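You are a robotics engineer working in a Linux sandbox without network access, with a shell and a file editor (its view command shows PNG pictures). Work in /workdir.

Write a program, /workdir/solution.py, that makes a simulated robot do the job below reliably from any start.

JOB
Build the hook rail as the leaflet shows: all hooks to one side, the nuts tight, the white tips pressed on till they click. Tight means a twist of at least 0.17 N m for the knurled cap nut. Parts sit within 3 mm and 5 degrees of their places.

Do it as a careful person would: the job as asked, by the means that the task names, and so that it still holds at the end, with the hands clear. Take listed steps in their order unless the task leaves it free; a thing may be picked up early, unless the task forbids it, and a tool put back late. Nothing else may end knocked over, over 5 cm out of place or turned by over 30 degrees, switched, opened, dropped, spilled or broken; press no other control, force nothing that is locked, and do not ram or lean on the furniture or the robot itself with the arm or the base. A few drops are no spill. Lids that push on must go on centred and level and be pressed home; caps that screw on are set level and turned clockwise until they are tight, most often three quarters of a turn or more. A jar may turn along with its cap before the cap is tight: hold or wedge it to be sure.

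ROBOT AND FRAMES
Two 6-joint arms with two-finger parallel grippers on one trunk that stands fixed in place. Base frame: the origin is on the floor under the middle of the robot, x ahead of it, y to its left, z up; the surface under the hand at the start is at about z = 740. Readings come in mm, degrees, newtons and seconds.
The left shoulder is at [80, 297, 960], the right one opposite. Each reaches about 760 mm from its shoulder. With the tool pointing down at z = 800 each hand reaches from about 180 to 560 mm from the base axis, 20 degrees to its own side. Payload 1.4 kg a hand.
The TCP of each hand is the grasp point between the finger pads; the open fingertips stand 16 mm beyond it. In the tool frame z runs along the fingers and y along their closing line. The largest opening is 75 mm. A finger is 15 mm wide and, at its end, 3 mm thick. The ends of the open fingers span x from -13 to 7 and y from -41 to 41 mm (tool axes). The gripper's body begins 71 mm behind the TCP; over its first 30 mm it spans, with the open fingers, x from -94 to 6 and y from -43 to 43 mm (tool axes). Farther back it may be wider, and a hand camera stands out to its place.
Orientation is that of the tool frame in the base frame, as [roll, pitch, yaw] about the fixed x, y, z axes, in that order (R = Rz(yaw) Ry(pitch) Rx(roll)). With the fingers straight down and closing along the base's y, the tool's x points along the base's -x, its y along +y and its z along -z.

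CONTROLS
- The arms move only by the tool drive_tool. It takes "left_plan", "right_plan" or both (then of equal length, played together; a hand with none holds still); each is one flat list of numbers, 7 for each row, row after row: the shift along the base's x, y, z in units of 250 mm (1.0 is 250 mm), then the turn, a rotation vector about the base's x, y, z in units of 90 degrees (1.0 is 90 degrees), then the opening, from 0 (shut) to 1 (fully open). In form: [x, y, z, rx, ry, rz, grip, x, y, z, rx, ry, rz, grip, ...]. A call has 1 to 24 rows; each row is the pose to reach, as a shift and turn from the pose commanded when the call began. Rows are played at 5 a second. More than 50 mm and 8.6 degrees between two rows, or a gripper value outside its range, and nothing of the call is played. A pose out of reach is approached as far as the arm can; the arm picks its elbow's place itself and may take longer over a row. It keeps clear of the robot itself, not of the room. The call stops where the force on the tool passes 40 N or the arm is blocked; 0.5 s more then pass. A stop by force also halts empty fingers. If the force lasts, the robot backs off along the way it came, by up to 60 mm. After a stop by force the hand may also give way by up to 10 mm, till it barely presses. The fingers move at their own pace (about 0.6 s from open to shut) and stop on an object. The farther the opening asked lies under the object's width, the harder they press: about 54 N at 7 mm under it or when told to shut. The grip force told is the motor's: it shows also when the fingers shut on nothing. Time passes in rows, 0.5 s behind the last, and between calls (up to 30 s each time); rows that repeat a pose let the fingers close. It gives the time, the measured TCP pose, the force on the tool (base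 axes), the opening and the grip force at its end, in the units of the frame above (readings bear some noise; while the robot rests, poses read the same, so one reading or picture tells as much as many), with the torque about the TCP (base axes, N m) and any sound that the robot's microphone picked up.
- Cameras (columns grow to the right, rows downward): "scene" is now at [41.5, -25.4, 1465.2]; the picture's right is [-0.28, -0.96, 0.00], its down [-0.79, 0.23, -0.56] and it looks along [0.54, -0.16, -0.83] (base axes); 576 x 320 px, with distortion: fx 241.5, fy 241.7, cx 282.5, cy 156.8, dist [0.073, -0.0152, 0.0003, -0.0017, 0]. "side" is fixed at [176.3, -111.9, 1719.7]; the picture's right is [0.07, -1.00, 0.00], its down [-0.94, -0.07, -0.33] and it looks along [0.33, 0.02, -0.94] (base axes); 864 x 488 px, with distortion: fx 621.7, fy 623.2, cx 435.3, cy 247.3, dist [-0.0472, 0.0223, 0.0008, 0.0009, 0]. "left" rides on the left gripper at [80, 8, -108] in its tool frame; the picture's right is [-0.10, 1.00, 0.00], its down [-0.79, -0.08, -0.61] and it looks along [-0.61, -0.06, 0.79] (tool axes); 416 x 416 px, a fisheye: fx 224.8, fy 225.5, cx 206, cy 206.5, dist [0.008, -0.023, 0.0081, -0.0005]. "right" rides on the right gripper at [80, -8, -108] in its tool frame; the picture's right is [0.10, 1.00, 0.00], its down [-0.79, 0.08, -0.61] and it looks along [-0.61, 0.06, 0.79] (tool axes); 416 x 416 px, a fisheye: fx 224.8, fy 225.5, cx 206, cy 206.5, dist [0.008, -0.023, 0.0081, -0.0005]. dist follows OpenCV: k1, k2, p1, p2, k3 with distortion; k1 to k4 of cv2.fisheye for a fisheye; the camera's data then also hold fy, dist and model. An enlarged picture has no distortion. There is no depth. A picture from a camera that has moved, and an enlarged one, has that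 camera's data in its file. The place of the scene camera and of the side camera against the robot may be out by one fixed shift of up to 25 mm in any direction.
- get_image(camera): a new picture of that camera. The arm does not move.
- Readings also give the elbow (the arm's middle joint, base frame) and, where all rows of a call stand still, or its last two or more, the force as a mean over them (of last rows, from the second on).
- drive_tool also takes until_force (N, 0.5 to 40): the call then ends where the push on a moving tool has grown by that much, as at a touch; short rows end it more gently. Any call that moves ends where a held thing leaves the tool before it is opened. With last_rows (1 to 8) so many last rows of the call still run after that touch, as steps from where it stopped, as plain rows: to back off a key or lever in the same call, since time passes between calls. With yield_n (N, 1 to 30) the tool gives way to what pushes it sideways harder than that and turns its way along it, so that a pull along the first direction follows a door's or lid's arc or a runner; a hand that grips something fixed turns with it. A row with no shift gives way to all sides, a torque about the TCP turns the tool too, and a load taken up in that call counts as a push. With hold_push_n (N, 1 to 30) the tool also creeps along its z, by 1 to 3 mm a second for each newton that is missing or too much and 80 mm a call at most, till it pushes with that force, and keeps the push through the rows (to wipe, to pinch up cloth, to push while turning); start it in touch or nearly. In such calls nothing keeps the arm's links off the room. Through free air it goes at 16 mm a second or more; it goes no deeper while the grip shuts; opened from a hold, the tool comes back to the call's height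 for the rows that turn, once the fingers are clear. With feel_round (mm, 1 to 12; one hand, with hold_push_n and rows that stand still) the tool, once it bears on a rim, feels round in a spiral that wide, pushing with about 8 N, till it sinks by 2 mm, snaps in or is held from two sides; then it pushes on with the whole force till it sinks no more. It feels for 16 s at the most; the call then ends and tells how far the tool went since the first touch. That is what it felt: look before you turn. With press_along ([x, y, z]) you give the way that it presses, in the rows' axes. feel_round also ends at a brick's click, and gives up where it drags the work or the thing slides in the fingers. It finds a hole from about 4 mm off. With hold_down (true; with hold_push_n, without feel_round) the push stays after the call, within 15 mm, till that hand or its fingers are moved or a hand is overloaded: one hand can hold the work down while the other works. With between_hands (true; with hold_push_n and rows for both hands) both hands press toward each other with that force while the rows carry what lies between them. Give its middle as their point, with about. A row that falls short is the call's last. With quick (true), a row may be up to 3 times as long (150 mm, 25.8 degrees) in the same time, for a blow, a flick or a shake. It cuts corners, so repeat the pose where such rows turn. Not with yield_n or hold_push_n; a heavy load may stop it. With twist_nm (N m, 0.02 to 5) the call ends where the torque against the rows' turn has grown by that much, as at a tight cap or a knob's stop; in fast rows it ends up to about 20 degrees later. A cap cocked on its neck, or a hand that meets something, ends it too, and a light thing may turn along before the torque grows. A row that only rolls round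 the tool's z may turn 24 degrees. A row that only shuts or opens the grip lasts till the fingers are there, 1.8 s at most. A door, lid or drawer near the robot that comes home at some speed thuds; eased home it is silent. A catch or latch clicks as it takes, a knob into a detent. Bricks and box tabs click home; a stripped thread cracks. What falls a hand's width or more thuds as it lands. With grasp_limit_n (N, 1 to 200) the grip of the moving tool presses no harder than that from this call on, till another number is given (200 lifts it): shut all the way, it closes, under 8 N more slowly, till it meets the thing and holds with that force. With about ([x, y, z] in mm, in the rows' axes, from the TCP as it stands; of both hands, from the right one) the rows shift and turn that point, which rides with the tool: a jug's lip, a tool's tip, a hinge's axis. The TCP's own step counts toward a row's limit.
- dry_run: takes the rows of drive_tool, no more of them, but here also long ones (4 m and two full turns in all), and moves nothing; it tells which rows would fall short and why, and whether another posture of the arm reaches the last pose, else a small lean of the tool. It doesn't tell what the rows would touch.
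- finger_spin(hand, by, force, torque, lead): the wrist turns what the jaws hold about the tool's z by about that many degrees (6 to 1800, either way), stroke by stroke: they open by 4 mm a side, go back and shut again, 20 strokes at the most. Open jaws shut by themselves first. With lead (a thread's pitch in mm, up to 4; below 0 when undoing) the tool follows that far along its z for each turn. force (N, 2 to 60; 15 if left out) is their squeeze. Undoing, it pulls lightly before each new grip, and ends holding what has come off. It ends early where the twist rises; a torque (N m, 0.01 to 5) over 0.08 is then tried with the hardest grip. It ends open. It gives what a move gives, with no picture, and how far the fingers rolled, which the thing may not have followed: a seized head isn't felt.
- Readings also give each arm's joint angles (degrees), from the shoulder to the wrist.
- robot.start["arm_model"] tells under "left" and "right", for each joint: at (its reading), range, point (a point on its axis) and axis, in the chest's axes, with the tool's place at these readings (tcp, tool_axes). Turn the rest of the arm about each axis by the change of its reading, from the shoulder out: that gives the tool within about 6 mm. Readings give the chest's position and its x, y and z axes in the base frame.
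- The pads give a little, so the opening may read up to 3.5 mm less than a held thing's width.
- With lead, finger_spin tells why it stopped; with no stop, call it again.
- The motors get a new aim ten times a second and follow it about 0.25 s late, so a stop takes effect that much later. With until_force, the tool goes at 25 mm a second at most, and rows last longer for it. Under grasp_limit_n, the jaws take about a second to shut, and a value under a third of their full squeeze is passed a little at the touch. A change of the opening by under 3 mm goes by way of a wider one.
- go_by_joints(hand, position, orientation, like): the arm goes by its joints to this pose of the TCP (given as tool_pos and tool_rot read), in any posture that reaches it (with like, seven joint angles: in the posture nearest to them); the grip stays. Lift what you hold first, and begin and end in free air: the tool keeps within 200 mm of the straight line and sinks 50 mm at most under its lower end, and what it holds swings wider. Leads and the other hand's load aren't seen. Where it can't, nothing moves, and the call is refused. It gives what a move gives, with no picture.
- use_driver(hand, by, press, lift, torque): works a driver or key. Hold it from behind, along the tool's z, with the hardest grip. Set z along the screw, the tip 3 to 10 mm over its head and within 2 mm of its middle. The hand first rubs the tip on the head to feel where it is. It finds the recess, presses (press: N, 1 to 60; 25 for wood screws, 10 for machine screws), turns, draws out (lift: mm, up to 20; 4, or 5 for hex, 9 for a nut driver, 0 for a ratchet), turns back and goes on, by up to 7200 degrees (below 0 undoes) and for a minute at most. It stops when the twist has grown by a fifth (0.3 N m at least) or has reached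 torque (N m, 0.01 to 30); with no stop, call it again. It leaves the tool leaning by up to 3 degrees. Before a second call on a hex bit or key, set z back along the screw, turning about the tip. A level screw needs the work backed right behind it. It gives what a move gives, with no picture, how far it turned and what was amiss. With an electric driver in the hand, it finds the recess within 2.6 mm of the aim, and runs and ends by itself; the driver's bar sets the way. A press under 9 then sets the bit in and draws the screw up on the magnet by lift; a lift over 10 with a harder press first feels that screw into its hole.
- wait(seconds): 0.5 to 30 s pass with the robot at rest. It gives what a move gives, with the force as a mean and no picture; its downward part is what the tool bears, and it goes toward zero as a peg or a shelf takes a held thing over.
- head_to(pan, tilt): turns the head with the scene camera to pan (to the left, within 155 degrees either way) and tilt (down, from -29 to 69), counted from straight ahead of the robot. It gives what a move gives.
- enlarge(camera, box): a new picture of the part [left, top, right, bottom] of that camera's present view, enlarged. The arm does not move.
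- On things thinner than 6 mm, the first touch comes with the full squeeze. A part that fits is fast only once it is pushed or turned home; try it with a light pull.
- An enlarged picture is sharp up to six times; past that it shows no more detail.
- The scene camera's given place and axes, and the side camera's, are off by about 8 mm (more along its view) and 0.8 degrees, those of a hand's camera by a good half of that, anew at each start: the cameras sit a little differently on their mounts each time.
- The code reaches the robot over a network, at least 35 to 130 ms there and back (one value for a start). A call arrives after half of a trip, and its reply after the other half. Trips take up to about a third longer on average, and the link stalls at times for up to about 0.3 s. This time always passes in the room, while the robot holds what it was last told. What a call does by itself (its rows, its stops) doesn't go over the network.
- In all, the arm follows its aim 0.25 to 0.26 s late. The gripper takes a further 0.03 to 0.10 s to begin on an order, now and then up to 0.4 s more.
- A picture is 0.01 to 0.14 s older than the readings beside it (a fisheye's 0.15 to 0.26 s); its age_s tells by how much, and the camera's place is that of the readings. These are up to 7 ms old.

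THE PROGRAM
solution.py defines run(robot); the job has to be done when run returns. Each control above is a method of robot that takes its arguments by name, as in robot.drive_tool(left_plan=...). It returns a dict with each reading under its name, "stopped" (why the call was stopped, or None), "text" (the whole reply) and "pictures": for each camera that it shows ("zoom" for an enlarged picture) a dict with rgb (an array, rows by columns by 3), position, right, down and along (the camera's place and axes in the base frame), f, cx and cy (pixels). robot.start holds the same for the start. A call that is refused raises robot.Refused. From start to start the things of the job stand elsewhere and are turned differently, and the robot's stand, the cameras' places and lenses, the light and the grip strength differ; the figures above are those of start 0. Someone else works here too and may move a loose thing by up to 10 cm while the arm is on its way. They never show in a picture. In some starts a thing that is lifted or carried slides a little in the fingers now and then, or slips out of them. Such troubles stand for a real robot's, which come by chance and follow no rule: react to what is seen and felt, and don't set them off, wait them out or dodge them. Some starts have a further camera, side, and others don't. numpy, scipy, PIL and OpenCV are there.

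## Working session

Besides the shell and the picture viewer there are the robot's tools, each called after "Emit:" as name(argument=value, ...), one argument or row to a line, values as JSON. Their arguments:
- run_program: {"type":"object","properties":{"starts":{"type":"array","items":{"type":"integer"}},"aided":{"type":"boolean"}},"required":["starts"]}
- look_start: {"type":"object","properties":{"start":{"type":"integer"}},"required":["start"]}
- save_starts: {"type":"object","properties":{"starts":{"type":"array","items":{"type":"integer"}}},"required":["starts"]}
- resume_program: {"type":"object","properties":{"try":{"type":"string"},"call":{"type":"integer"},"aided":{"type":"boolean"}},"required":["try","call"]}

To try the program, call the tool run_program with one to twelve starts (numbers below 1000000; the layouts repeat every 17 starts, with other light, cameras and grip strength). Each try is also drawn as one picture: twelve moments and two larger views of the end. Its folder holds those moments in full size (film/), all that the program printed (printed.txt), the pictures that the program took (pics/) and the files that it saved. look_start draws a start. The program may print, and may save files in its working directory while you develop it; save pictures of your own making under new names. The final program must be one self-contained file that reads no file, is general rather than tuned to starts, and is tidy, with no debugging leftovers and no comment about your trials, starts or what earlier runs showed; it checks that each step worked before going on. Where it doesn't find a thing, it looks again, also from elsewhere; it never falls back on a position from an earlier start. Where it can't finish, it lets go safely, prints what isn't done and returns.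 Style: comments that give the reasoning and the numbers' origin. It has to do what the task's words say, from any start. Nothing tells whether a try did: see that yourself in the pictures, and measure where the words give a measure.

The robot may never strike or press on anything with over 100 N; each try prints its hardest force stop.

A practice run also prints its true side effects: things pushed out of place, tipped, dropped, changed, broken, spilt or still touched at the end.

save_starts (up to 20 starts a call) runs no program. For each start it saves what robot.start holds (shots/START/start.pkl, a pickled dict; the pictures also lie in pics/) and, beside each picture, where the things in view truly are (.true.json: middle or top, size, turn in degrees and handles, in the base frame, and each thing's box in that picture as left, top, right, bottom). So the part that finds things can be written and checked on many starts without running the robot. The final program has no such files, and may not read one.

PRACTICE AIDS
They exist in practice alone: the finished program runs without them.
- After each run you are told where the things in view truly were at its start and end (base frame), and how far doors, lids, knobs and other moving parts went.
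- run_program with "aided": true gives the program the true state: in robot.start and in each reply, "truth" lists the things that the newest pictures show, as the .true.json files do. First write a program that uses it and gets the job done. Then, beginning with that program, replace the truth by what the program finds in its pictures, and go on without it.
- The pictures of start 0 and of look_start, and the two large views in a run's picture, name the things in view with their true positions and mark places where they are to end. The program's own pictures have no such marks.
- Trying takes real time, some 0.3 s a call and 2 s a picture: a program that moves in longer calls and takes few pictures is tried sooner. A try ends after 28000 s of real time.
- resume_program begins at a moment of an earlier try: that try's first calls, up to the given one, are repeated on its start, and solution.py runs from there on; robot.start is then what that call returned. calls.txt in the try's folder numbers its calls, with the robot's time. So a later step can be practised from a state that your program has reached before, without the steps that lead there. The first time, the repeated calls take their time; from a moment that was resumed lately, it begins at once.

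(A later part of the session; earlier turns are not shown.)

```bash
cd /workdir && cat src/40_arm.py
```

```text
# ---------------------------------------------------------------- one arm

class Setback(Exception):
    """A step did not work out; the caller looks again and retries."""
    attempts = 1             # how many of a step's attempts it uses up


class Missing(Setback):
    """A part is nowhere on the table."""
    attempts = 3


class Gone(Setback):
    """A part is not where it was."""


# What the readings get wrong, and by about how much (one standard deviation): six joint
# offsets, a shift of the base against the head camera's survey, a turn of the camera
# about the TCP, and the sag of shoulder, elbow and wrist at full lever.
ERROR_SIZES = np.array([0.7, 1, 1, 3, 2.5, 2.5] + [20, 20, 8] + [0.5] * 3 + [0.7, 0.5, 0.5])
FULL_OPENING = 75.0
ROWS, ROW_SHIFT, ROW_TURN = 24, 49.0, 8.55      # what drive_tool takes, with a little to spare


def joint_errors(q, errors):
    levers = np.sin(np.radians(np.cumsum(q[..., 1:4], -1)))
    extra = np.zeros(q.shape) + errors[:6]
    extra[..., 1:4] += levers * errors[12:15]
    return extra


class Arm:
    """Moves one hand in true coordinates; the calibration turns them into readings."""

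    def __init__(self, robot, side):
        self.robot, self.side = robot, side
        model = robot.start["arm_model"][side]
        self.base = np.array([*model["point"][0][:2], model["point"][1][2]]) + robot.start["chest position"]
        self.errors = np.zeros(len(ERROR_SIZES))
        self.clicked = False
        self.note(robot.start)
        self.aim = self.read
        self.opening = FULL_OPENING
        self.lens = View(robot.start["pictures"][side])
        pos, axes = self.read
        self.mount = self.told_mount = (self.lens.pos - pos) @ axes, axes.T @ self.lens.axes
        self.sightings, self.touches, self.misfits = [], [], []
        # The part in the hand (in tool axes), the Grip on it, and how it stood on the table.
        self.load = self.hold = self.source = None

    # -- readings and calibration

    def note(self, reply):
        self.reply = reply
        self.clicked |= any(sound in reply["text"].partition("heard")[2] for sound in ("snap", "click"))
        get = lambda name: reply[self.side + "_" + name]
        self.read = np.array(get("tool_pos")), Rotation.from_euler("xyz", get("tool_rot"), degrees=True).as_matrix()
        self.width, self.force, self.moment = get("width"), np.array(get("wrist_force")), np.array(get("moment"))

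    def true_pose(self, q, errors):
        pos, axes = forward(q + joint_errors(q, errors))
        return pos + self.base + errors[6:9], axes

    def camera_pose(self, pos, axes, errors):
        axes = axes @ from_rotvec(errors[9:12])
        return pos + axes @ self.mount[0], axes @ self.mount[1]

    def joints(self, pos, axes):
        """The joint readings that put the hand truly there."""
        q = inverse(pos - self.base - self.errors[6:9], axes)
        return q - joint_errors(q, self.errors)

    def slack(self, pos, axes):
        """Degrees to the nearest joint limit. The elbow counts half, since the last
        degrees before it is stretched out add next to no reach."""
        q = self.joints(pos, axes)
        room = np.minimum(q - JOINT_LOW, JOINT_HIGH - q)
        return (room * [1, 1, 0.5, 1, 1, 1]).min(-1)

    def to_reading(self, pos, axes):
        q = self.joints(pos, axes)
        q[..., 2] = np.maximum(q[..., 2], FOREARM_KINK + 3)      # out of reach: the nearest posture
        (read, read_axes), (true, true_axes) = forward(q), self.true_pose(q, self.errors)
        return pos + read + self.base - true, read_axes @ np.swapaxes(true_axes, -1, -2) @ axes

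    def to_true(self, pos, axes):
        return self.true_pose(inverse(pos - self.base, axes), self.errors)

    @property
    def pose(self):
        return self.to_true(*self.read)

    @property
    def goal(self):
        return self.to_true(*self.aim)

    # -- motion

    def play(self, poses, opening=None, **options):
        """Drive through these true poses, a row each; tells why the call stopped."""
        if opening is not None:
            self.opening = float(np.clip(opening, 0, FULL_OPENING))
        way, longer = [self.aim], 3 if options.get("quick") else 1
        for end in zip(*self.to_reading(np.array([p for p, _ in poses]), np.array([a for _, a in poses]))):
            way += between(way[-1], end, ROW_SHIFT * longer, ROW_TURN * longer)
        for first in range(0, len(way) - 1, ROWS):
            pos, axes = (np.array(column) for column in zip(*way[first:first + ROWS + 1]))
            rows = np.c_[(pos[1:] - pos[0]) / 250, to_rotvec(axes[1:] @ axes[0].T) / 90,
                         np.full(len(pos) - 1, self.opening / FULL_OPENING)]
            self.note(self.robot.drive_tool(**{self.side + "_plan": rows.ravel().tolist()}, **options))
            # A row that falls short ends the call too, but only the reply's text tells of that.
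            stopped = self.reply["stopped"] or "out of reach" in self.reply["text"] and "a row fell short"
            self.aim = pos[-1], axes[-1]
            if stopped:
                # After a touch the aim stays on the rows' line; after other stops it is the reading.
                along = np.linspace(pos[:-1], pos[1:], 20, axis=1).reshape(-1, 3)
                nearest = norm(along - self.read[0]).argmin()
                self.aim = (along[nearest], axes[nearest // 20 + 1]) if "row's line" in stopped else self.read
                log_stop(self, stopped)
            if self.load and (self.width < 2 or stopped and "left the tool" in stopped):
                lost, self.load = self.load, None
                raise Setback("a %s has slipped out of the hand" % lost.sort)
            if stopped:
                return stopped
        return None

    def line(self, pos, axes=None, step=30.0, origin=None):
        """Poses along the straight way to there, from the present aim if no origin is given."""
        origin = origin or self.goal
        return between(origin, (pos, origin[1] if axes is None else axes), step, 7.0)

    def arc(self, origin, target, step=35.0):
        """Poses that go round the pan axis, while reach, height and attitude change evenly."""
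        ends = []
        for pos, axes in (origin, target):
            yaw, roll, pitch = Rotation.from_matrix(axes @ DOWN).as_euler("ZXY", degrees=True)
            bearing = heading(pos - self.base)
            ends.append([bearing, norm((pos - self.base)[:2]), pos[2], wrap(yaw - bearing), -pitch, roll])
        start, change = np.array(ends[0]), np.subtract(ends[1], ends[0])
        length = norm(change[:3] * [np.radians(max(ends[0][1], ends[1][1])), 1, 1])
        swing = norm(np.array([change[0] + change[3], change[4], change[5]]))
        count = int(np.ceil(max(length / step, swing / 7.0))) + 2
        speed = np.minimum(np.minimum(np.arange(count), np.arange(count)[::-1]) * 0.4 + 0.35, 1.0)
        bearing, out, z, yaw, tilt, roll = (start + np.outer(np.cumsum(speed) / speed.sum(), change)).T
        points = self.base * [1, 1, 0] + flat(bearing) * out[:, None] + UP * z[:, None]
        return list(zip(points, attitude(bearing + yaw, tilt, roll)))

    def swing(self, origin, target):
        """Poses along which each joint turns evenly, so that none can meet its end on the way."""
        first, last = self.joints(*origin), self.joints(*target)
        steps = np.linspace(first, last, int(np.abs(last - first).max() / 3.5) + 2)[1:]
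        return list(zip(*self.true_pose(steps, self.errors)))

    def move(self, pos, axes=None, step=30.0, **options):
        return self.play(self.line(pos, axes, step), **options)

    def settle(self, pos, axes):
        """Come to rest there. Friction and gear play leave the hand up to 2 mm behind,
        half of it unseen by the readings; a dying spiral leaves it within 0.4 mm."""
        spiral = [(pos + flat(120.0 * k) * 4.5 * 0.79 ** k, turn(2, (-0.79) ** k) @ axes) for k in range(10)]
        if self.play(self.line(pos, axes) + spiral + [(pos, axes)]):
            raise Setback("the %s hand was stopped on its way" % self.side)
        # What is left is partly chance, and partly sag or a wrong idea of the robot's aim.
        miss, swing = self.read[0] - self.aim[0], to_rotvec(self.read[1] @ self.aim[1].T)
        share = 0.3 if norm(miss) < 3 and norm(swing) < 1 else 0.9
        self.aim = self.aim[0] + share * miss, from_rotvec(share * swing) @ self.aim[1]
        log("  settle", miss, swing)

    def lower(self, depth, force=5):
        """Straight down by at most `depth`, until something is touched."""
        return self.move(self.goal[0] - depth * UP, step=4.0, until_force=force)

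    def grip(self, opening, **options):
        self.play([self.goal], opening=opening, **options)

    # -- its camera

    def place(self, view):
        """Give a hand camera's picture the true pose of its camera."""
        if view.joints is None:
            axes = view.axes @ self.told_mount[1].T
            view.joints = inverse(view.pos - axes @ self.told_mount[0] - self.base, axes)
        view.tool = self.true_pose(view.joints, self.errors)
        view.pos, view.axes = self.camera_pose(*view.tool, self.errors)
        return view

    def wide_view(self):
        return self.place(View(self.robot.get_image(camera=self.side)["pictures"][self.side]))

    def close_view(self, points, margin):
        """An enlarged picture of these points and that many mm around them."""
        self.lens.pos, self.lens.axes = self.camera_pose(*self.pose, self.errors)
        around = margin * np.array([[1, 0, 0], [-1, 0, 0], [0, 1, 0], [0, -1, 0]]) @ self.lens.axes.T
        box = self.lens.box((np.atleast_2d(points)[:, None] + around).reshape(-1, 3), self.lens.size[0] / 6)
        return self.place(View(self.robot.enlarge(camera=self.side, box=box)["pictures"]["zoom"]))

    def fingers_in(self, view):
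        return Thing("fingers", *view.tool, fingers(self.width, 80))

    def sees(self, point):
        """Whether the point is in the camera's field, and not behind the hand."""
        self.lens.pos, self.lens.axes = self.camera_pose(*self.pose, self.errors)
        ray = np.linspace(point, self.lens.pos, 80)
        hand = Thing("fingers", *self.pose, fingers(self.width, 87) + [block((-94, 6), (-43, 43), (-101, -71))])
        return self.lens.shows(self.lens.pixels(point), 18) and hand.gap(ray).min() > 5

    def find_fingers(self):
        """The camera sits up to 10 mm off its told place; the open fingertips tell the true one."""
        ends = np.array([[7, -40, 6], [7, 40, 6]])
        view = self.close_view(self.pose[0] + ends @ self.pose[1].T, 22)
        guess = Thing("fingers", *view.tool, fingers(FULL_OPENING, 22))
        nearer = unit(view.pos - guess.pos)
        found = max((search(view, guess.at(guess.pos + mm * nearer), 14, grain=0.5, level=False)
                     for mm in range(-12, 13, 3)), key=lambda trial: trial.match)
        found = refine([view], found, [4, 4, 4, 0.4, 0.4, 0.4], prior=guess)
        log("fingers", self.side, (found.pos - guess.pos) @ guess.axes, found.match)
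        views = [self.close_view(found.world(end), 20) for end in ends]
        found = refine(views, found, [4, 4, 4, 0.4, 0.4, 0.4], prior=guess)
        log("fingers", self.side, (found.pos - guess.pos) @ guess.axes, to_rotvec(guess.axes.T @ found.axes), found.match)
        show(views[0], [found], "fingers")
        show(views[1], [found], "fingers")
        if found.match > 0.3:
            self.mount = (view.pos - found.pos) @ found.axes, found.axes.T @ view.axes
        return found.match > 0.3

    def sight(self, view, point, spot, doubt):
        """Remember that the view shows this spot of the plate at that point, to within `doubt` degrees."""
        self.sightings.append((view.joints, (point - view.pos) @ view.axes, spot, doubt))

    def touch_table(self):
        """Feel for the table with the fingertips, from 12 mm over it."""
        if self.lower(24):
            self.touches.append(inverse(self.read[0] - self.base, self.read[1]))
        log("table", self.pose[0], self.force)
        self.move(self.goal[0] + 30 * UP)

    def calibrate(self, plate, play):
        """Find the errors with which all sightings agree, and the plate's pose, which may differ
        from the given one by about `play` mm and 0.7 times as many degrees. A single picture tells
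        a direction well and a distance badly, hence the twentyfold doubt along the line of sight."""
        joints, seen, spots, doubts = (np.array(column) for column in zip(*self.sightings))
        rays, count = unit(seen), len(ERROR_SIZES)
        moved = lambda x: plate.at(plate.pos + play * x[:3] * [1, 1, 0.7], turn(2, 0.7 * play * x[3]) @ plate.axes)

        def misses(x):
            errors = x[:count] * ERROR_SIZES
            pos, axes = self.camera_pose(*self.true_pose(joints, errors), errors)
            miss = np.einsum("ni,nij->nj", moved(x[count:]).world(spots) - pos, axes) - seen
            miss = (miss - 0.95 * (miss * rays).sum(1)[:, None] * rays) / (np.radians(doubts) * norm(seen))[:, None]
            pos, axes = self.true_pose(np.reshape(self.touches, (-1, 6)), errors)
            over_table = pos[:, 2] + (axes[:, 2] @ PAD.T).min(1) - TABLE
            return np.r_[(miss / (1 + (norm(miss)[:, None] / 3) ** 2) ** 0.25).ravel(), over_table / 0.5, x]

        fit = least_squares(misses, np.r_[self.errors / ERROR_SIZES, np.zeros(4)])
        self.errors = fit.x[:count] * ERROR_SIZES
        self.misfits = norm(fit.fun[:seen.size].reshape(-1, 3))
        return moved(fit.x[count:])

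    # -- room for the hand

    @functools.cache
    def shape(self, opening):
        """The hand's solids in tool axes, from the task's figures and side views of it."""
        roots = [Hull([(x, side * (opening / 2 + y), FINGERTIP - back)
                       for back, far, thick in ((25, -27, 7.5), (70, -75, 22), (87, -94, 22))
                       for x in (7, far) for y in (0, thick)]) for side in (-1, 1)]
        corners = np.array([(x, y, z) for x in (-14, 14) for y in (-14, 14) for z in (-26, 2)])
        camera = Hull(corners @ self.told_mount[1].T + self.told_mount[0])
        strut, body = block((-20, 80), (-15, 15), (-125, -111)), block((-94, 8), (-45, 45), (-101, -71))
        return fingers(opening, 25) + roots + [camera, strut, body, block((-76, -12), (-32, 32), (-200, -101))]

    def clearance(self, poses, opening, things, load=None):
        """The least gap in mm that hand and load leave to these things at these poses."""
        pos, axes = np.array([p for p, _ in poses]), np.array([a for _, a in poses])
        hand = Thing("hand", (0, 0, 0), solids=self.shape(opening))
        points = np.concatenate([solid.corners for solid in hand.solids] + ([load.skin] if load else []))
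        points = pos[:, None] + points @ axes.transpose(0, 2, 1)
        # The motor of the wrist's yaw stands 100 mm forward of the wrist and doesn't roll with the hand.
        q = self.joints(pos, axes)
        forward_axis = (turn(2, q[:, 0]) @ turn(1, q[:, 1:4].sum(1) - 180))[:, :, 0]
        motor = pos - axes @ WRIST_TO_TCP + 75 * forward_axis
        gaps = [1e3]
        for thing in things:
            if thing.gap(pos).min() > 300:
                continue
            skin = thing.skin[None] - pos[:, None]
            near = (skin @ axes)[norm(skin) < 230]
            gaps += [thing.gap(points).min(), thing.gap(motor).min() - 42, hand.gap(near).min(initial=1e3)]
        return min(gaps)
```

```bash
cd /workdir && cat src/50_plan.py
```

```text
# ---------------------------------------------------------------- choosing a grip

# Where a part is held: its width between the pads, and how far over its foot the
# fingertips end (on a hook's hub clear of the saddle, on the bar a little under it).
HOLDS = {"spacer": (20, 3), "nut": (22, 5), "tip": (15, 3), "hook": (20, 10), "prong": (7, 27), "bar": (30, -3),
         "lying spacer": (20, 2.5), "lying nut": (22, 3), "lying tip": (15, 2.5),
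         "spacer ends": (16, 2.5), "nut ends": (22, 3), "tip ends": (16, 2.5),
         "left-lying hook": (38, 15.5), "right-lying hook": (38, 15.5),
         "upturned nut": (22, 8), "upturned tip": (15, 4), "upturned hook": (21.5, 6)}
SIDE_ROOM = 7.0                      # between an open finger and the part
TILTS = (0, 5, 10, -10, 15, 20, -20, 25, 30, -30, 35, 40, -40, -42, 44, 48, 52, 56, 60)
HOVER = 45.0                         # how far a hand draws back from its work
MARGINS = (2.5, 1.3, 0.3)            # between the hand and other things: as a rule, and at a pinch


class Grip:
    """The tool's pose in a part's frame. Tilting the hand about its closing line adds up
    to 200 mm of reach and leaves the pads flat on the part's upright sides."""

    def __init__(self, hold, tilt, turned=0.0, roll=0.0):
        self.hold, self.tilt, self.turned, self.roll = hold, tilt, turned, roll
        self.width, low = HOLDS[hold]
        self.opening = self.width + 2 * SIDE_ROOM
        self.axes = attitude(turned, tilt, roll)
        askew = abs(wrap(turned, 180)) * (hold == "hook")
        if hold == "hook" and not askew:         # a tilted pad's corner fits into the saddle's notch
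            low -= 0.09 * abs(tilt)
        # The pad's lowest 4 mm go over the part's middle; beside that they would squeeze it out.
        pad = PAD @ self.axes.T
        lowest = pad[:, 2].min()
        self.pinch = PRONG * (hold == "prong") + UP * (low + 3)
        self.pos = (self.pinch - pad[pad[:, 2] < lowest + 4].mean(0)) * [1, 1, 0] + UP * (low - lowest)
        self.cost = 2 * abs(tilt) + 4 * abs(roll) + 60 * (hold == "prong") + askew

    def like(self, other):
        return (self.hold, self.turned) == (other.hold, other.turned) and abs(self.tilt - other.tilt) < 8

    def on(self, part):
        return part.world(self.pos), part.axes @ self.axes


def grips(kind, most, any_way=False):
    """The ways to hold a part with at most that tilt, the best first.
    With `any_way`, also those that serve only to move it."""
    tilts = [tilt for tilt in TILTS if abs(tilt) <= most]
    if kind in ROUND:
        found = [Grip(kind, tilt) for tilt in tilts]
    elif kind == "bar":      # across its middle, where it hangs level
        found = [Grip(kind, tilt, turned, roll) for tilt in range(-30, 21, 5) for turned in (-90, 90)
                 for roll in (0, -4, 4, -8, 8, -12, 12, -16, 16)]
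    else:
        found = [Grip(kind, tilt, turned) for tilt in tilts for turned in (0, 180)]
    if kind == "hook":       # the fingers have to pass either side of its arm
        found += [Grip(kind, tilt, side + askew) for tilt in tilts if abs(tilt) <= min(most - 10, 30)
                  for side in (0, 180) for askew in (-15, 15, -30, 30)]
        found += [Grip("prong", tilt, turned) for tilt in tilts for turned in range(0, 360, 15) if any_way]
    if kind.startswith("lying") and any_way:
        found += [Grip(kind.split()[-1] + " ends", tilt, turned) for tilt in tilts for turned in (-90, 90)]
    return sorted(found, key=lambda grip: grip.cost)


def turning_over(kind):
    """How far to turn a fallen part about its closing line, and the grips that allow it. The table
    leaves the hand 52 degrees one way and 44 the other. 75 bring a part well past its tipping point, 96 a hook off its back."""
    swing, tilts = (96, [52]) if kind == "upturned hook" else (75, [35, 40, 45])
    return turn(1, -swing), [Grip(kind, tilt, 180) for tilt in tilts]


def drawn_back(pose, distance):
    """Straight up, and a little back for a tilted hand, which has less reach higher up."""
    pos, axes = pose
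    return pos + distance * (UP - 0.3 * axes[..., 2] * [1, 1, 0]), axes


class Workplace:
    """Where everything is, and how a hand gets about between it."""

    def __init__(self):
        self.plate = self.leaflet = self.stand = self.map = None
        self.loose = []          # parts on the table, the bar among them
        self.doubtful = []       # guesses at things on the table that need a close look
        self.fitted = []         # parts on the rail
        self.blocks = []
        self.margin = MARGINS[0]
        self.let_down_by = []    # grips that have failed

    def on_plate(self, thing):
        return thing.carried_by(self.plate.pos, self.plate.axes)

    def move_plate(self, plate):
        own = [part.seen_from(self.plate.pos, self.plate.axes) for part in self.fitted]
        self.plate = plate
        self.fitted = [self.on_plate(part) for part in own]

    def wanted(self, kind):
        """How many parts of this kind the rail still lacks."""
        return (1 if kind == "bar" else len(STUD_PLACES)) - sum(part.kind == kind for part in self.fitted)

    def things(self, but=None):
        things = [self.plate, self.leaflet, self.stand] + self.fitted + self.loose + self.doubtful + self.blocks
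        return [thing for thing in things if thing is not None and thing is not but]

    def has_room(self, arm, grip, place, but):
        """Whether the open hand fits round a part at that place, and on its way in."""
        pose, things = grip.on(place), self.things(but)
        if place.sort == "hook":             # the rest of it is in the way too; a fallen one's rod lies low
            rest = HOOK_BODY if grip.hold == "prong" else HOOK_ARM if grip.hold == "hook" else place.solids[:2]
            things.append(Thing("rest", place.pos, place.axes, rest))
        heights = [(pose[0] + solid.corners @ pose[1].T)[:, 2].min() - TABLE for solid in arm.shape(grip.opening)]
        way_in = [drawn_back(pose, mm) for mm in (0, 15, HOVER)]
        # The first two solids are the fingers' ends. The board's place is the least well known.
        return (min(heights[:2]) > 1.5 and min(heights[2:]) > 4
                and arm.clearance(way_in, grip.opening, things) > self.margin
                and arm.clearance(way_in, grip.opening, [self.stand]) > 5 * self.margin)

    def best_place(self, arm, grip, places, but, limit=np.inf):
        """Of these (cost, place) pairs the cheapest that this grip can serve, with its cost.
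        A round part that stands upright is given the yaw that suits the hand."""
        model = places[0][1]
        swings = turn(2, np.arange(-180, 180, 10) if model.kind in ROUND and model.axes[2, 2] > 0.9 else [0])
        extra = np.repeat([cost for cost, _ in places], len(swings))
        pos = np.repeat([place.pos for _, place in places], len(swings), 0)
        axes = np.concatenate([swings @ place.axes for _, place in places])
        pose = pos + axes @ grip.pos, axes @ grip.axes
        slack = np.minimum(arm.slack(*pose), arm.slack(*drawn_back(pose, HOVER)))
        aslant = np.abs(wrap(heading(pose[1][..., 1]) - 90 - heading(pos - arm.base)))
        costs = extra + 0.1 * aslant + 150 / np.maximum(slack, 1)
        for i in np.argsort(costs)[:400]:
            if slack[i] > 2 * self.margin and costs[i] < limit:
                place = model.at(pos[i], axes[i])
                if self.has_room(arm, grip, place, but):
                    return costs[i], place
        return np.inf, None

    def transfer(self, arm, part, targets, choices):
        """The best of these grips with which the arm can move the part to one of the
        (cost, place) targets: the grip and the part's poses before and after, or None."""
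        best_cost, best = np.inf, None
        for grip in choices:
            if grip.cost >= best_cost or not targets:
                break
            cost = grip.cost + 25 * sum(grip.like(other) for other in self.let_down_by)
            taking, start = self.best_place(arm, grip, [(cost, part)], part, best_cost)
            if start:
                leaving, end = self.best_place(arm, grip, targets, part, best_cost - taking)
                if end:
                    best_cost, best = taking + leaving, (grip, start, end)
        return best

    def open_table(self, but=None):
        """Points all over the table, and how much room there is round each."""
        x, y = np.meshgrid(np.arange(260.0, 640, 20), np.arange(-660.0, 400, 20))
        points = np.c_[x.ravel(), y.ravel(), np.full(x.size, TABLE)]
        gaps = [thing.gap(points + 5 * UP) for thing in self.things(but)]
        return points, np.min([self.map.bare(points) + 10] + gaps, 0)

    def free_spots(self, part, arm, lean=None):
        """(cost, place) pairs on the table where the part lies well for this arm, or is
        to be left at that lean. The more room the better. A hook is wanted as it will sit,
        and a fallen part where the hand can tip it up."""
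        points, room = self.open_table(but=part)
        reach = norm((points - arm.base)[:, :2])
        costs = np.maximum(70 - room, 0) + 0.15 * np.maximum(np.abs(reach - 350) - 50, 0)
        costs += 0.03 * (norm(points - part.pos) + norm(points - self.plate.pos))
        costs += 50 * (norm(points - part.pos) < 40) * (lean is None)        # its present place has not served
        shape = part.at((0, 0, 0), np.eye(3) if lean is None else lean)
        shape = shape.at(-UP * shape.skin[:, 2].min() * (lean is not None))
        swings = np.arange(-180, 180, 20) if part.kind not in ROUND or lean is not None else np.zeros(1)
        yaws = turn(2, self.plate.yaw + 180 + swings)
        tipping = turning_over(part.kind)[1] if part.kind in RESTS and lean is None else []
        chosen, spots = [], []
        for i in np.argsort(costs):
            if room[i] > 32 and 200 < reach[i] < 500 and all(norm(points[i] - points[k]) > 35 for k in chosen):
                chosen.append(i)
                # How much room it has, whichever way it is turned; a hook that tips over needs its whole length.
                skins = points[i] + shape.skin[::4] @ yaws.transpose(0, 2, 1)
                gaps = [thing.gap(skins).min(1) for thing in self.things(but=part) if thing.gap(points[i]) < 100]
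                good = np.min(gaps + [self.map.bare(skins * [1, 1, 0] + TABLE * UP).min(1)], 0) > 12
                good &= lean is None or part.sort != "hook" or room[i] > 55
                if tipping:
                    slacks = np.array([arm.slack(points[i] + yaws @ grip.pos, yaws @ grip.axes) for grip in tipping])
                    good &= slacks.max(0) > 12
                    good[good] = [self.has_room(arm, tipping[k], shape.carried_by(points[i], axes), part)
                                  for k, axes in zip(slacks.argmax(0)[good], yaws[good])]
                spots += [(costs[i] + abs(swing) * (part.kind == "hook"), shape.carried_by(points[i], axes))
                          for swing, axes in zip(swings[good], yaws[good])]
        return spots

    def vantage(self, arm, point, height, aside, side=0):
        """Two poses, that far to either side, from which the open hand looks down on this point
        of the table from about that high, if it can `side` degrees round it; None if there are none."""
        things = self.things()
        ways = itertools.product(TILTS, range(-90, 91, 30), (0, 40, 80))
        for tilt, swing, ahead in sorted(ways, key=lambda way: abs(way[0]) + abs(way[1] - side) / 2 + way[2] / 4):
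            axes = attitude(heading(point - arm.base) + swing, tilt)
            pos = point - (height + FINGERTIP) * axes[:, 2] - ahead * axes[:, 0]
            poses = [(pos + mm * axes[:, 1], axes) for mm in (aside, -aside)]
            sight = np.linspace(point + 15 * UP, pos + axes @ arm.mount[0], 30)
            if (min(arm.slack(*pose) for pose in poses) > 4 and pos[2] > TABLE + 55
                    and arm.clearance(poses, FULL_OPENING, things) > 15
                    and all(thing.gap(sight).min() > 8 for thing in (self.stand, self.leaflet) if thing)):
                return poses
        return None

    def route(self, arm, target):
        """Poses from the hand's aim to the target: up, clear of the board, across and down."""
        def in_the_open(pose, height, pull):
            pos, axes = drawn_back(pose, max(TABLE + height - pose[0][2], 0))
            inward = unit((arm.base - pos) * [1, 1, 0])
            above = next((pos + mm * inward for mm in range(0, 200, 10) if arm.slack(pos + mm * inward, axes) > 4), pos)
            pos = above + inward * min(pull, max(norm((above - arm.base)[:2]) - 380, 0))
            if abs(pos[1]) < 520 and pos[2] < 1000:          # by the board
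                pos[0] = max(pos[0], 300)
            pos = next((end for end in np.linspace(pos, above, 11) if arm.slack(end, axes) > 4), above)
            return (above, axes), (pos, axes)

        things, routes = self.things(), []
        detours = (70, 0), (115, 0), (115, 70), (170, 70), (170, 200), (280, 200)
        for (height, pull), across in itertools.product(detours, (arm.arc, arm.swing)):
            corners = [arm.goal, *in_the_open(arm.goal, height, pull), *in_the_open(target, height, pull)[::-1], target]
            poses = []
            for leg, (origin, end) in enumerate(zip(corners, corners[1:])):
                if leg == 2:
                    poses += across(origin, end)
                elif norm(end[0] - origin[0]) > 1:
                    poses += arm.line(*end, step=25.0, origin=origin)
            slack = min(arm.slack(*pose) for pose in poses)
            routes.append((min(arm.clearance(poses[:-1], arm.opening, things, arm.load), 10 + 10 * slack), poses))
            if routes[-1][0] > 10:
                break
        log("  route", len(routes), max(route[0] for route in routes))
        return max(routes, key=lambda route: route[0])[1]
```

```bash
cd /workdir && cat src/60_job.py
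```

```text
# ---------------------------------------------------------------- knowing where things are

# Hand poses for the calibration: stud, yaw against the arm's own direction, tilt, and the
# TCP's height over the stud. They differ in each wrist joint, to tell the errors apart.
TEST_POSES = dict(right=[(2, 0, 0, 90), (3, 0, 0, 35), (3, 70, 5, 45), (2, -60, 5, 45), (1, 0, 30, 40),
                         (0, 0, 22, 35), (2, 0, -10, 40)],
                  left=[(0, 0, 15, 110), (0, 35, 25, 50), (0, -20, 35, 40), (0, -55, 5, 45), (0, 10, 0, 35)])
# Where the fingertips feel for the table: bearing and distance from the arm's base, and tilt.
TOUCH_SPOTS = dict(right=[(45, 430, 0), (20, 230, 0), (-30, 400, 0), (-15, 570, 35)],
                   left=[(-15, 430, 0), (-35, 280, 0), (-5, 550, 35)])
STUD_SPOT = 50.0 * UP        # in the stud's bright thread, which is what a fit goes by
# Where a hand looks for a missing part, each picture showing 150 mm all round: first
# along the board, which hides that strip from the head, then all over the table.
SWEEP = [(x, y, TABLE) for x, ys in ((210, (-300, -80, -520, -740, 140, 360)), (420, (360, 140, -80, -300, -520, -740)),
                                     (630, (-650, -430, -210, 10, 230, 400))) for y in ys]
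# The rest under the bar: two blocks and the batten between them.
BAR_REST = [block((-26, 26), (y - 8, y + 8), (-14, 0)) for y in (-85, 85)] + [block((-9, 9), (-85, 85), (-14, -9))]


class Eyes(Workplace):
    """Finds things with the head camera and the hands' cameras."""

    def __init__(self, robot):
        super().__init__()
        self.robot = robot
        self.right, self.left = Arm(robot, "right"), Arm(robot, "left")
        self.head_error = None
        self.sides = itertools.cycle((0, 0, 60, 0, -60))      # so that a second close look differs from the first

    def travel(self, arm, target, opening=None):
        """Go there, with the other arm out of the way."""
        self.park(self.left if arm is self.right else self.right)
        if arm.play(self.route(arm, target), opening=opening):
            raise Setback("the %s hand was stopped on its way" % arm.side)

    def park(self, arm):
        """Out to its own side, clear of the other arm and of the head camera's view."""
        outward = 85.0 * np.sign(arm.base[1])
        target = arm.base * [1, 1, 0] + flat(outward) * 260 + UP * 1020, attitude(outward)
        if norm(arm.goal[0] - target[0]) > 60:
            if arm.play(self.route(arm, target) if self.plate else arm.arc(arm.goal, target)):
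                raise Setback("the %s hand was stopped on its way" % arm.side)

    def head_map(self):
        self.park(self.left)
        self.park(self.right)
        self.robot.head_to(pan=-12 + next(self.sides) / 12, tilt=60)          # at the middle of the tiles
        lens = View(self.robot.get_image(camera="scene")["pictures"]["scene"])
        boxes = [lens.box(np.array([(x, y, z) for x in xs for y in ys for z in (TABLE, TABLE + 20)]), 96)
                 for xs in TILE_XS for ys in TILE_YS]
        tiles = [View(self.robot.enlarge(camera="scene", box=box)["pictures"]["zoom"]) for box in boxes]
        if self.head_error is None:
            plate = Survey(tiles).strip("plate", 62, TABLE)
            if plate is None:
                raise Setback("the wall plate is not in sight")
            self.head_error = plate.pos[2] - TABLE
        for tile in tiles:
            tile.pos = tile.pos - UP * self.head_error
        return Survey(tiles)

    def survey(self):
        """Bring the list of things up to date with the head camera."""
        self.map, first = self.head_map(), self.plate is None
        level = lambda thing, height: thing.at(self.map.ground(self.map.view.pixels(thing.pos), height))
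        if first:
            plate = self.map.strip("plate", 62, TABLE)
            if plate is None:
                raise Setback("the wall plate is not in sight")
            self.plate, self.stand = level(plate, TABLE), self.map.stand()
        else:
            found = self.map.follow(self.plate, self.fitted)
            log("follow", found.pos - self.plate.pos, found.yaw - self.plate.yaw, found.match)
            # The hand's own sightings are the more exact, unless the plate has been moved since.
            if norm(found.world(STUD_PLACES) - self.plate.world(STUD_PLACES)).max() > 6:
                self.move_plate(found.at(np.r_[found.pos[:2], self.plate.pos[2]]))
        self.leaflet = self.map.leaflet() or self.leaflet
        self.forget(lambda part: part.kind == "bar")
        bar = self.wanted("bar") and self.map.strip("bar", 33, BAR_LIES)
        if bar:
            self.blocks = self.blocks or [Thing("rest", level(bar, BAR_LIES).pos, bar.axes, BAR_REST)]
            on_rest = self.blocks[0].gap(level(bar, BAR_LIES).pos) < 20
            self.loose.append(level(bar, BAR_LIES if on_rest else TABLE))
        # At first all parts stand upright; one that turns up later may have fallen.
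        for guess in map(self.map.part, self.strangers(self.map)):
            (self.loose if first and guess.match > 0.45 else self.doubtful).append(guess)
        log("survey", self.right.reply["time_s"], " ".join("%s %.0f %.0f," % (p.kind, *p.pos[:2]) for p in sorted(self.loose, key=lambda p: p.kind)), "doubtful", " ".join("%s %.0f %.0f," % (p.kind, *p.pos[:2]) for p in self.doubtful), self.plate.pos)
        show(self.map.view, self.things(but=self.stand), "map")

    def forget(self, test):
        self.loose = [part for part in self.loose if not test(part)]
        self.doubtful = [part for part in self.doubtful if not test(part)]

    def strangers(self, scene, cover=()):
        """The patches in this map that no known thing accounts for. Parts that have gone are forgotten."""
        parts = [part for part in self.loose + self.doubtful if part.kind != "bar"
                 and scene.view.shows(scene.view.pixels(part.skin)).all()]
        known = [thing for thing in self.things(but=self.stand) if thing not in parts] + list(cover)
        rest = scene.grey & ~silhouette(scene.view, known)
        for part in parts:
            # Pictures of different cameras disagree by up to 10 mm. What is hidden stays on the list.
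            seen = scene.overlay(rest, part, 12)
            if max(seen.match, scene.overlay(scene.grey, part, 0).match) < 0.2:
                log("gone", part.kind, part.pos)
                self.forget(lambda other: other is part)
            else:
                known.append(seen)
        return scene.blobs(known)

    def viewpoint(self, point, height, aside):
        """An arm that can look at this point of the table, and its poses for that."""
        side = next(self.sides)
        for arm in sorted((self.right, self.left), key=lambda arm: norm(point - arm.base) + 150 * (arm is self.left)):
            poses = self.vantage(arm, point, height, aside, side)
            if poses:
                return arm, poses
        return None, []

    def cover(self, arm, view, point, but=None):
        """What may hide something at that point in this view."""
        return [arm.fingers_in(view)] + [other for other in self.things(but) if other.kind not in ("plate", "stand")
                                         and other.gap(np.array([point, view.pos])).min() < 120]

    def examine(self, guess):
        """Have a close look at a doubtful thing, and put what lies there on the list of parts."""
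        point = guess.skin.mean(0) * [1, 1, 0] + TABLE * UP
        arm, poses = self.viewpoint(point, 60, 25)
        views = []
        for pose in poses:
            self.travel(arm, pose, opening=FULL_OPENING)
            arm.settle(*pose)
            views.append(arm.close_view(point + 10 * UP, 55))
        self.forget(lambda part: part is guess)
        log("== examine", guess.kind, point, arm and arm.side, self.right.reply["time_s"])
        if not views:
            return
        scene = Survey(views[:1], point[:2] - 130, point[:2] + 130)
        self.forget(lambda part: part in self.doubtful and norm((part.skin.mean(0) - point)[:2]) < 25)
        for _ in range(3):               # parts that touch make one patch
            near = [patch for patch in self.strangers(scene, [arm.fingers_in(views[0])])
                    if norm((scene.ground(patch, TABLE + 10) - point)[:, :2]).min() < 25]
            covers = [[thing for thing in self.cover(arm, view, point) if thing not in self.doubtful] for view in views]
            part = near and scene.recognise(max(near, key=len), views, covers)
            log("  found", len(near), part and part.kind, part and part.pos, part and part.yaw)
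            show(views[0], [part] if part else [], "id")
            show(views[1], [part] if part else [], "id")
            if not part:
                break
            self.forget(lambda other: other.kind != "bar" and part.gap(other.skin).min() < -2)
            self.loose.append(part)

    def take_stock(self, sort):
        """Clear up all doubts, and look about until a part of this sort is known."""
        def found():
            while self.doubtful:
                self.examine(self.doubtful[0])
            return any(part.sort == sort for part in self.loose)

        def mistaken(parts):
            for part in parts:
                if not found() and part in self.loose and part.kind != "bar":
                    self.examine(part)
            return found()

        if found():
            return
        # From afar one kind can pass for another, most often a nut that mirrors a lamp for a tip.
        surplus = [part for part in self.loose
                   if sum(other.sort == part.sort for other in self.loose) > self.wanted(part.sort)]
        if mistaken(surplus + [part for part in self.loose if (sort, part.kind) == ("nut", "tip") and part not in surplus]):
            return
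        self.survey()
        for point in np.array(SWEEP):
            if found():
                return
            arm, poses = self.viewpoint(point, 130, 0)
            if poses and sort != "bar":
                self.travel(arm, poses[0], opening=FULL_OPENING)
                arm.settle(*poses[0])
                view = arm.wide_view()
                scene = Survey([view], point[:2] - 170, point[:2] + 170)
                self.doubtful += map(scene.part, self.strangers(scene, [arm.fingers_in(view)]))
                log("== sweep", point, arm.side, [(p.kind, p.pos.round()) for p in self.doubtful])
                show(scene.view, self.things(but=self.stand), "map")
        if not mistaken(self.loose[:] if sort != "bar" else []):
            raise Missing("no %s is to be found" % sort)

    def look(self, arm, thing, reach, spread, turns=(0,), but=None, level=True, cover=()):
        """Find the thing in an enlarged picture, within `reach` mm of where it is expected."""
        view = arm.close_view(thing.skin, reach + 4)
        cover = [*cover, *self.cover(arm, view, thing.pos, but)]
        found = best_fit(view, thing, reach, spread, turns, cover, level)
        show(view, [found], thing.kind, cover)
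        return found

    def sight_part(self, arm, part, reach, spread, turns=0, **options):
        """Like look, for any part; the bar is too long for one picture."""
        if part.kind == "bar":
            return self.look_along(arm, part, reach, spread + [1.0], **options)
        if part.kind in ROUND:
            return self.look(arm, part, reach, spread + [0], **options)
        return self.look(arm, part, reach, spread + [3], range(-turns, turns + 1, 2), **options)

    def look_along(self, arm, bar, reach, spread, but=None, level=True):
        """Find the bar from pictures of each hole in sight."""
        spots = [spot for spot in bar.world(STUD_PLACES + 6 * UP) if arm.sees(spot)]
        if not spots:
            return bar.at(bar.pos)
        spots.sort(key=lambda spot: norm(spot - arm.lens.pos))
        views = [arm.close_view(spot, reach + 20) for spot in spots]
        cover = [arm.fingers_in(views[0])]
        rough = search(views[0], bar, reach, grain=0.5, cover=cover, level=level)
        # The nearest picture places one hole; the others turn the bar about that hole:
        # on the table about the upright, in the hand about the closing line.
        pivot = rough.pos + spots[0] - bar.pos
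        swings = from_rotvec(np.outer(np.arange(-6, 6.1, 0.5), UP / 2 if level else bar.axes[:, 0]))
        trials = [rough.at(pivot + swing @ (rough.pos - pivot), swing @ rough.axes) for swing in swings]
        if len(views) > 1:
            rough = max(trials, key=lambda trial: sum(search(view, trial, 0.8, cover=cover, level=False).match
                                                      for view in views[1:]))
        found = refine(views, refine(views, rough, spread, cover=cover), spread, cover=cover, prior=bar)
        found.view = views[0]
        for view in views:
            show(view, [found], bar.kind, cover)
        return found

    def calibrate(self, arm):
        """Look at the studs from several sides, and work out from that where the hand truly is.
        The right hand also improves on the plate's place; the left goes by that."""
        play = 2.4 if arm is self.right else 0.15
        surveyed, arm.sightings, arm.touches = self.plate, [], []
        arm.errors = np.r_[np.zeros(6), self.right.errors[6:9] * (arm is self.left), np.zeros(6)]
        # The black fingertips show best against bare wood, which there is beside the plate.
        for bearing in (-25, -50, 0, 25):
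            pose = arm.base * [1, 1, 0] + flat(bearing) * 280 + UP * (TABLE + 170), attitude(bearing)
            self.travel(arm, pose, opening=FULL_OPENING)
            if arm.find_fingers():
                break
        else:
            raise Setback("the %s camera does not show its fingers" % arm.side)
        for index, yaw, tilt, height in TEST_POSES[arm.side]:
            pos = self.plate.world(STUD_PLACES[index]) + UP * (STUD_TOP + height)
            outward = unit((pos - arm.base) * [1, 1, 0])
            axes = attitude(heading(outward) + yaw, tilt)
            poses = [(pos - mm * outward, axes) for mm in range(0 if arm.sightings else 60, 300, 10)]
            pose = next((pose for pose in poses if arm.slack(*pose) > 12
                         and arm.clearance([pose], FULL_OPENING, self.things()) > 15), None)
            if pose is None:
                continue
            self.travel(arm, pose, opening=FULL_OPENING)
            arm.settle(*pose)
            if not arm.sightings:
                # The studs are all alike, so first the plate's ends have to tell which is which.
                view = arm.wide_view()
                rough = search(view, self.plate, 70, range(-6, 7, 2), grain=1.5, step=3, cover=[arm.fingers_in(view)])
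                show(view, [rough], "plate")
                for spot in STUD_PLACES[[0, 3]] + STUD_SPOT:
                    arm.sight(view, rough.world(spot), spot, 1.5)
                self.move_plate(arm.calibrate(surveyed, play))
            for place in STUD_PLACES:
                stud = Thing("stud", self.plate.world(place))
                if arm.sees(stud.world(STUD_SPOT)):
                    found = self.look(arm, stud, 14, [3, 3, 1, 2, 2, 0])
                    if found.match > 0.35:
                        arm.sight(found.view, found.world(STUD_SPOT), place + STUD_SPOT, 0.12)
            self.move_plate(arm.calibrate(surveyed, play))
        log("cal", arm.side, arm.misfits)
        # Sightings that agree miss by under 4 times their doubt.
        if np.sum(np.less(arm.misfits[2:], 4)) < max(len(arm.misfits) / 2 - 1, len(TEST_POSES[arm.side]) - 2):
            raise Setback("the %s hand's looks at the studs disagree" % arm.side)
        # The studs stand in one line and leave open how the table leans about it.
        points, room = self.open_table()
        for bearing, reach, tilt in TOUCH_SPOTS[arm.side]:
            costs = norm((points - arm.base - flat(bearing) * reach)[:, :2]) + 5 * np.maximum(50 - room, 0)
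            for point in points[np.argsort(costs)[:30]]:
                pose = point + UP * (FINGERTIP + 12), attitude(heading(point - arm.base), tilt)
                if (arm.slack(*drawn_back(pose, 30)) > 5
                        and arm.clearance([(pose[0] - 12 * UP, pose[1])], 10, self.things()) > 20):
                    self.travel(arm, pose, opening=10)
                    arm.touch_table()
                    break
        self.move_plate(arm.calibrate(surveyed, play))
        log("cal", arm.errors, self.plate.pos, arm.misfits)
```

```bash
cd /workdir && cat src/65_hands.py
```

```text
# ---------------------------------------------------------------- taking up and setting down

TRAIL = 1.3                  # how far over its aim a hand ends that comes down
# The least share of a part's outline that shows when it is there. Edges drown in
# chrome's reflections, and most in those of an upturned hook's saddle.
LEAST_MATCH = {"spacer": 0.4, "tip": 0.55, "upturned hook": 0.2}


def holding(load, place):
    """The hand's pose that brings its load to this place."""
    axes = place.axes @ load.axes.T
    return place.pos - axes @ load.pos, axes


class Hands(Eyes):
    """Takes parts up, and moves them to where the hand that fits them can use them."""

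    def grasp(self, arm, grip, part, known):
        """Shut the fingers on the part, which is on the lists as `known`."""
        # Two looks from 45 mm apart tell how far away it is.
        pos, axes = drawn_back(grip.on(part), HOVER)
        sides = [(pos + mm * unit(axes[:, 1] * [1, 1, 0]), axes) for mm in (45, -45, 30, -30, 0)]
        first = next((pose for pose in sides if arm.slack(*pose) > 3 and arm.clearance(
            [pose, ((pos + pose[0]) / 2, axes)], grip.opening, self.things()) > 10), sides[-1])
        self.travel(arm, first, opening=grip.opening)
        fits, height = [], part.pos[2]
        for reach, play, turns in ((18, 3, 10), (5, 2, 2)):
            if fits:
                arm.move(*drawn_back(grip.on(part), HOVER))
            arm.settle(*(drawn_back(grip.on(part), 24) if fits else first))
            fits.append(self.sight_part(arm, part, reach, [play, play, 1.5, 0, 0], turns, but=known))
            log("look", part.kind, fits[-1].pos - part.pos, wrap(fits[-1].yaw - part.yaw), fits[-1].match)
            if fits[-1].match < LEAST_MATCH.get(part.kind, 0.3):
                raise Gone("a %s is not where it was" % part.kind)
            part = fits[-1] if part.kind == "bar" else crossing(fits, height)
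        pos, axes = grip.on(part)
        above = pos + 12 * UP, axes
        if arm.play(arm.line(*above, 6.0) + arm.line(pos - TRAIL * UP, axes, 4.0, above), until_force=12):
            if arm.pose[0][2] > pos[2] + 3.5:
                raise Setback("the fingers met something beside a %s" % part.kind)
            arm.move(arm.goal[0] + 2.5 * UP)
        arm.grip(0)
        log("shut", arm.width, arm.force, arm.pose[0] - pos)
        if abs(arm.width + PAD_GIVE - grip.width) > 2.6:
            raise Setback("the fingers missed a %s" % part.kind)
        load = part.seen_from(*arm.pose)
        load.pos[1] -= load.world(grip.pinch)[1]             # the pads centre it between them
        arm.load, arm.hold, arm.source = load.at(load.pos, grip.axes.T), grip, part

    def take(self, arm, grip, part, known):
        """Pick up the part. If that goes wrong, both it and the grip stay in doubt."""
        self.loose.remove(known)
        self.doubtful.append(known)
        self.let_down_by.append(grip)
        self.grasp(arm, grip, part, known)
        self.doubtful.remove(known)
        pos, axes = grip.on(arm.source)
        above = pos + 12 * UP, axes
        arm.play(arm.line(*above, 5.0) + arm.line(*drawn_back((pos, axes), HOVER), 15.0, above))
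        self.check_load(arm)
        self.let_down_by.pop()

    def check_load(self, arm):
        """Look how the load lies in the hand now; it may have slid."""
        load = arm.load
        found = self.sight_part(arm, load.carried_by(*arm.pose), 6, [1, 1, 1, 2, 2], 16, level=False)
        new = found.seen_from(*found.view.tool)
        log("held", arm.width, new.pos - load.pos, to_rotvec(new.axes @ load.axes.T), found.match)
        if found.match < min(LEAST_MATCH.get(load.kind, 0.3), 0.3):
            raise Setback("a %s does not lie in the hand as it should" % load.kind)
        arm.load = new
        return found

    def release(self, arm, opening):
        arm.load = None
        arm.grip(opening)
        pos, axes = arm.goal
        arm.play(arm.line(pos + 22 * UP, step=8.0) + [drawn_back((pos, axes), HOVER)])

    def set_down(self, arm, spot):
        """Put the load on the table. One that leans there is left to tip over onto its foot."""
        self.travel(arm, drawn_back(holding(arm.load, spot), HOVER))
        self.check_load(arm)
        pos, axes = holding(arm.load, spot)
        arm.move(pos + 8 * UP, axes, step=15.0)
        touched = arm.lower(18)
        part = arm.load.carried_by(*arm.pose)
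        log("set down", bool(touched), part.pos - spot.pos)
        if spot.axes[2, 2] > 0.99 and abs(part.pos[2] - spot.pos[2]) < 6 and touched:
            self.loose.append(part.at(np.r_[part.pos[:2], spot.pos[2]], turn(2, part.yaw)))
        else:
            self.doubtful.append(part)
        self.release(arm, arm.hold.opening)

    def put_back(self, arm):
        """Free the load from whatever it is on, and leave it where it was taken from."""
        for angle in (1.5, -1.5, 0):
            pos, axes = arm.goal
            height = TABLE + STUD_TOP + 35 - arm.load.carried_by(*arm.pose).skin[:, 2].min()
            if height < 0 or not arm.move(pos + height * UP, step=5.0, until_force=15):
                pos, axes = holding(arm.load, arm.source)
                if arm.slack(pos, axes) < 2:     # it has turned in the fingers
                    pos, axes = arm.hold.on(arm.source)
                self.travel(arm, drawn_back((pos, axes), HOVER))
                arm.move(pos + 25 * UP, axes)
                arm.lower(35)
                break
            arm.move(arm.goal[0] - 2 * UP, turn(2, angle) @ axes)
        self.doubtful.append(arm.load.carried_by(*arm.pose))
        self.release(arm, arm.hold.opening)

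    def relay(self, part, fitter):
        """An arm, a grip and the part's poses before and after, to move it to a good place
        for the hand that fits it, and to tip it up if it has fallen; None if there is no way."""
        arms = sorted((self.right, self.left), key=lambda arm: norm(part.pos - arm.base) + 100 * (arm is not fitter))
        ways = [turning_over(part.kind)] if part.kind in RESTS else []
        ways += [(None, grips(part.kind, most, any_way=True)) for most in (40, 60)]
        for lean, choices in ways:
            spots = self.free_spots(part, fitter, lean)
            for arm in arms:
                plan = self.transfer(arm, part, spots, choices)
                if plan:
                    return arm, *plan
        return None

    def fitters(self, place):
        """The arms that can bring a part to this place on the rail, each with its grips, the best first.
        The right hand has the finer calibration; beyond 545 mm it has to lean over by more than 20 degrees."""
        arms = sorted((self.right, self.left),
                      key=lambda arm: max(norm((place.pos - arm.base)[:2]), 525) + 20 * (arm is self.left))
        for most, arm in itertools.product((30, 44), arms):
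            choices = grips(place.kind, most)
            if any(self.best_place(arm, grip, [(0, place)], None)[1] for grip in choices):
                yield arm, choices

    def next_move(self, place):
        """The part to move next for this place on the rail, the arm, the grip, and the part's
        poses before and after. If no part can go there at once, one is brought nearer or
        stood up, or else a neighbour is cleared out of its way."""
        parts = [part for part in self.loose if part.sort == place.kind]
        neighbours = [other for other in self.loose
                      if other not in parts and min(part.gap(other.pos) for part in parts) < 50]
        for self.margin, movable in [(margin, parts) for margin in MARGINS] + [(MARGINS[1], neighbours)]:
            for fitter, choices in self.fitters(place):
                parts.sort(key=lambda part: (part.kind in RESTS, norm(part.pos - fitter.base)))
                for part in parts:
                    plan = part.kind == place.kind and self.transfer(fitter, part, [(0, place)], choices)
                    if plan:
                        return part, fitter, *plan
                for part in movable:
                    plan = part.kind != "bar" and self.relay(part, fitter)
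                    if plan:
                        return part, *plan
        self.doubtful += parts
        self.loose = [part for part in self.loose if part not in parts]
        raise Setback("no %s is in reach" % place.kind)

    def fetch(self, seat):
        """Get a part for this seat into a hand. Gives the arm, and the pose that the part is to have on the rail."""
        for _ in range(6):
            self.take_stock(seat.kind)
            part, arm, grip, start, end = self.next_move(self.on_plate(seat))
            final = norm(end.pos - self.on_plate(seat).pos) < 1
            log("== fetch" if final else "== relay", part.kind, grip.tilt, grip.turned, grip.roll, grip.hold, arm.side, self.margin, part.pos, end.pos, end.yaw, arm.reply["time_s"])
            self.take(arm, grip, start, part)
            if final:
                return arm, end
            self.set_down(arm, end)
        raise Setback("no %s comes to stand where a hand can take it to the rail" % seat.kind)
```

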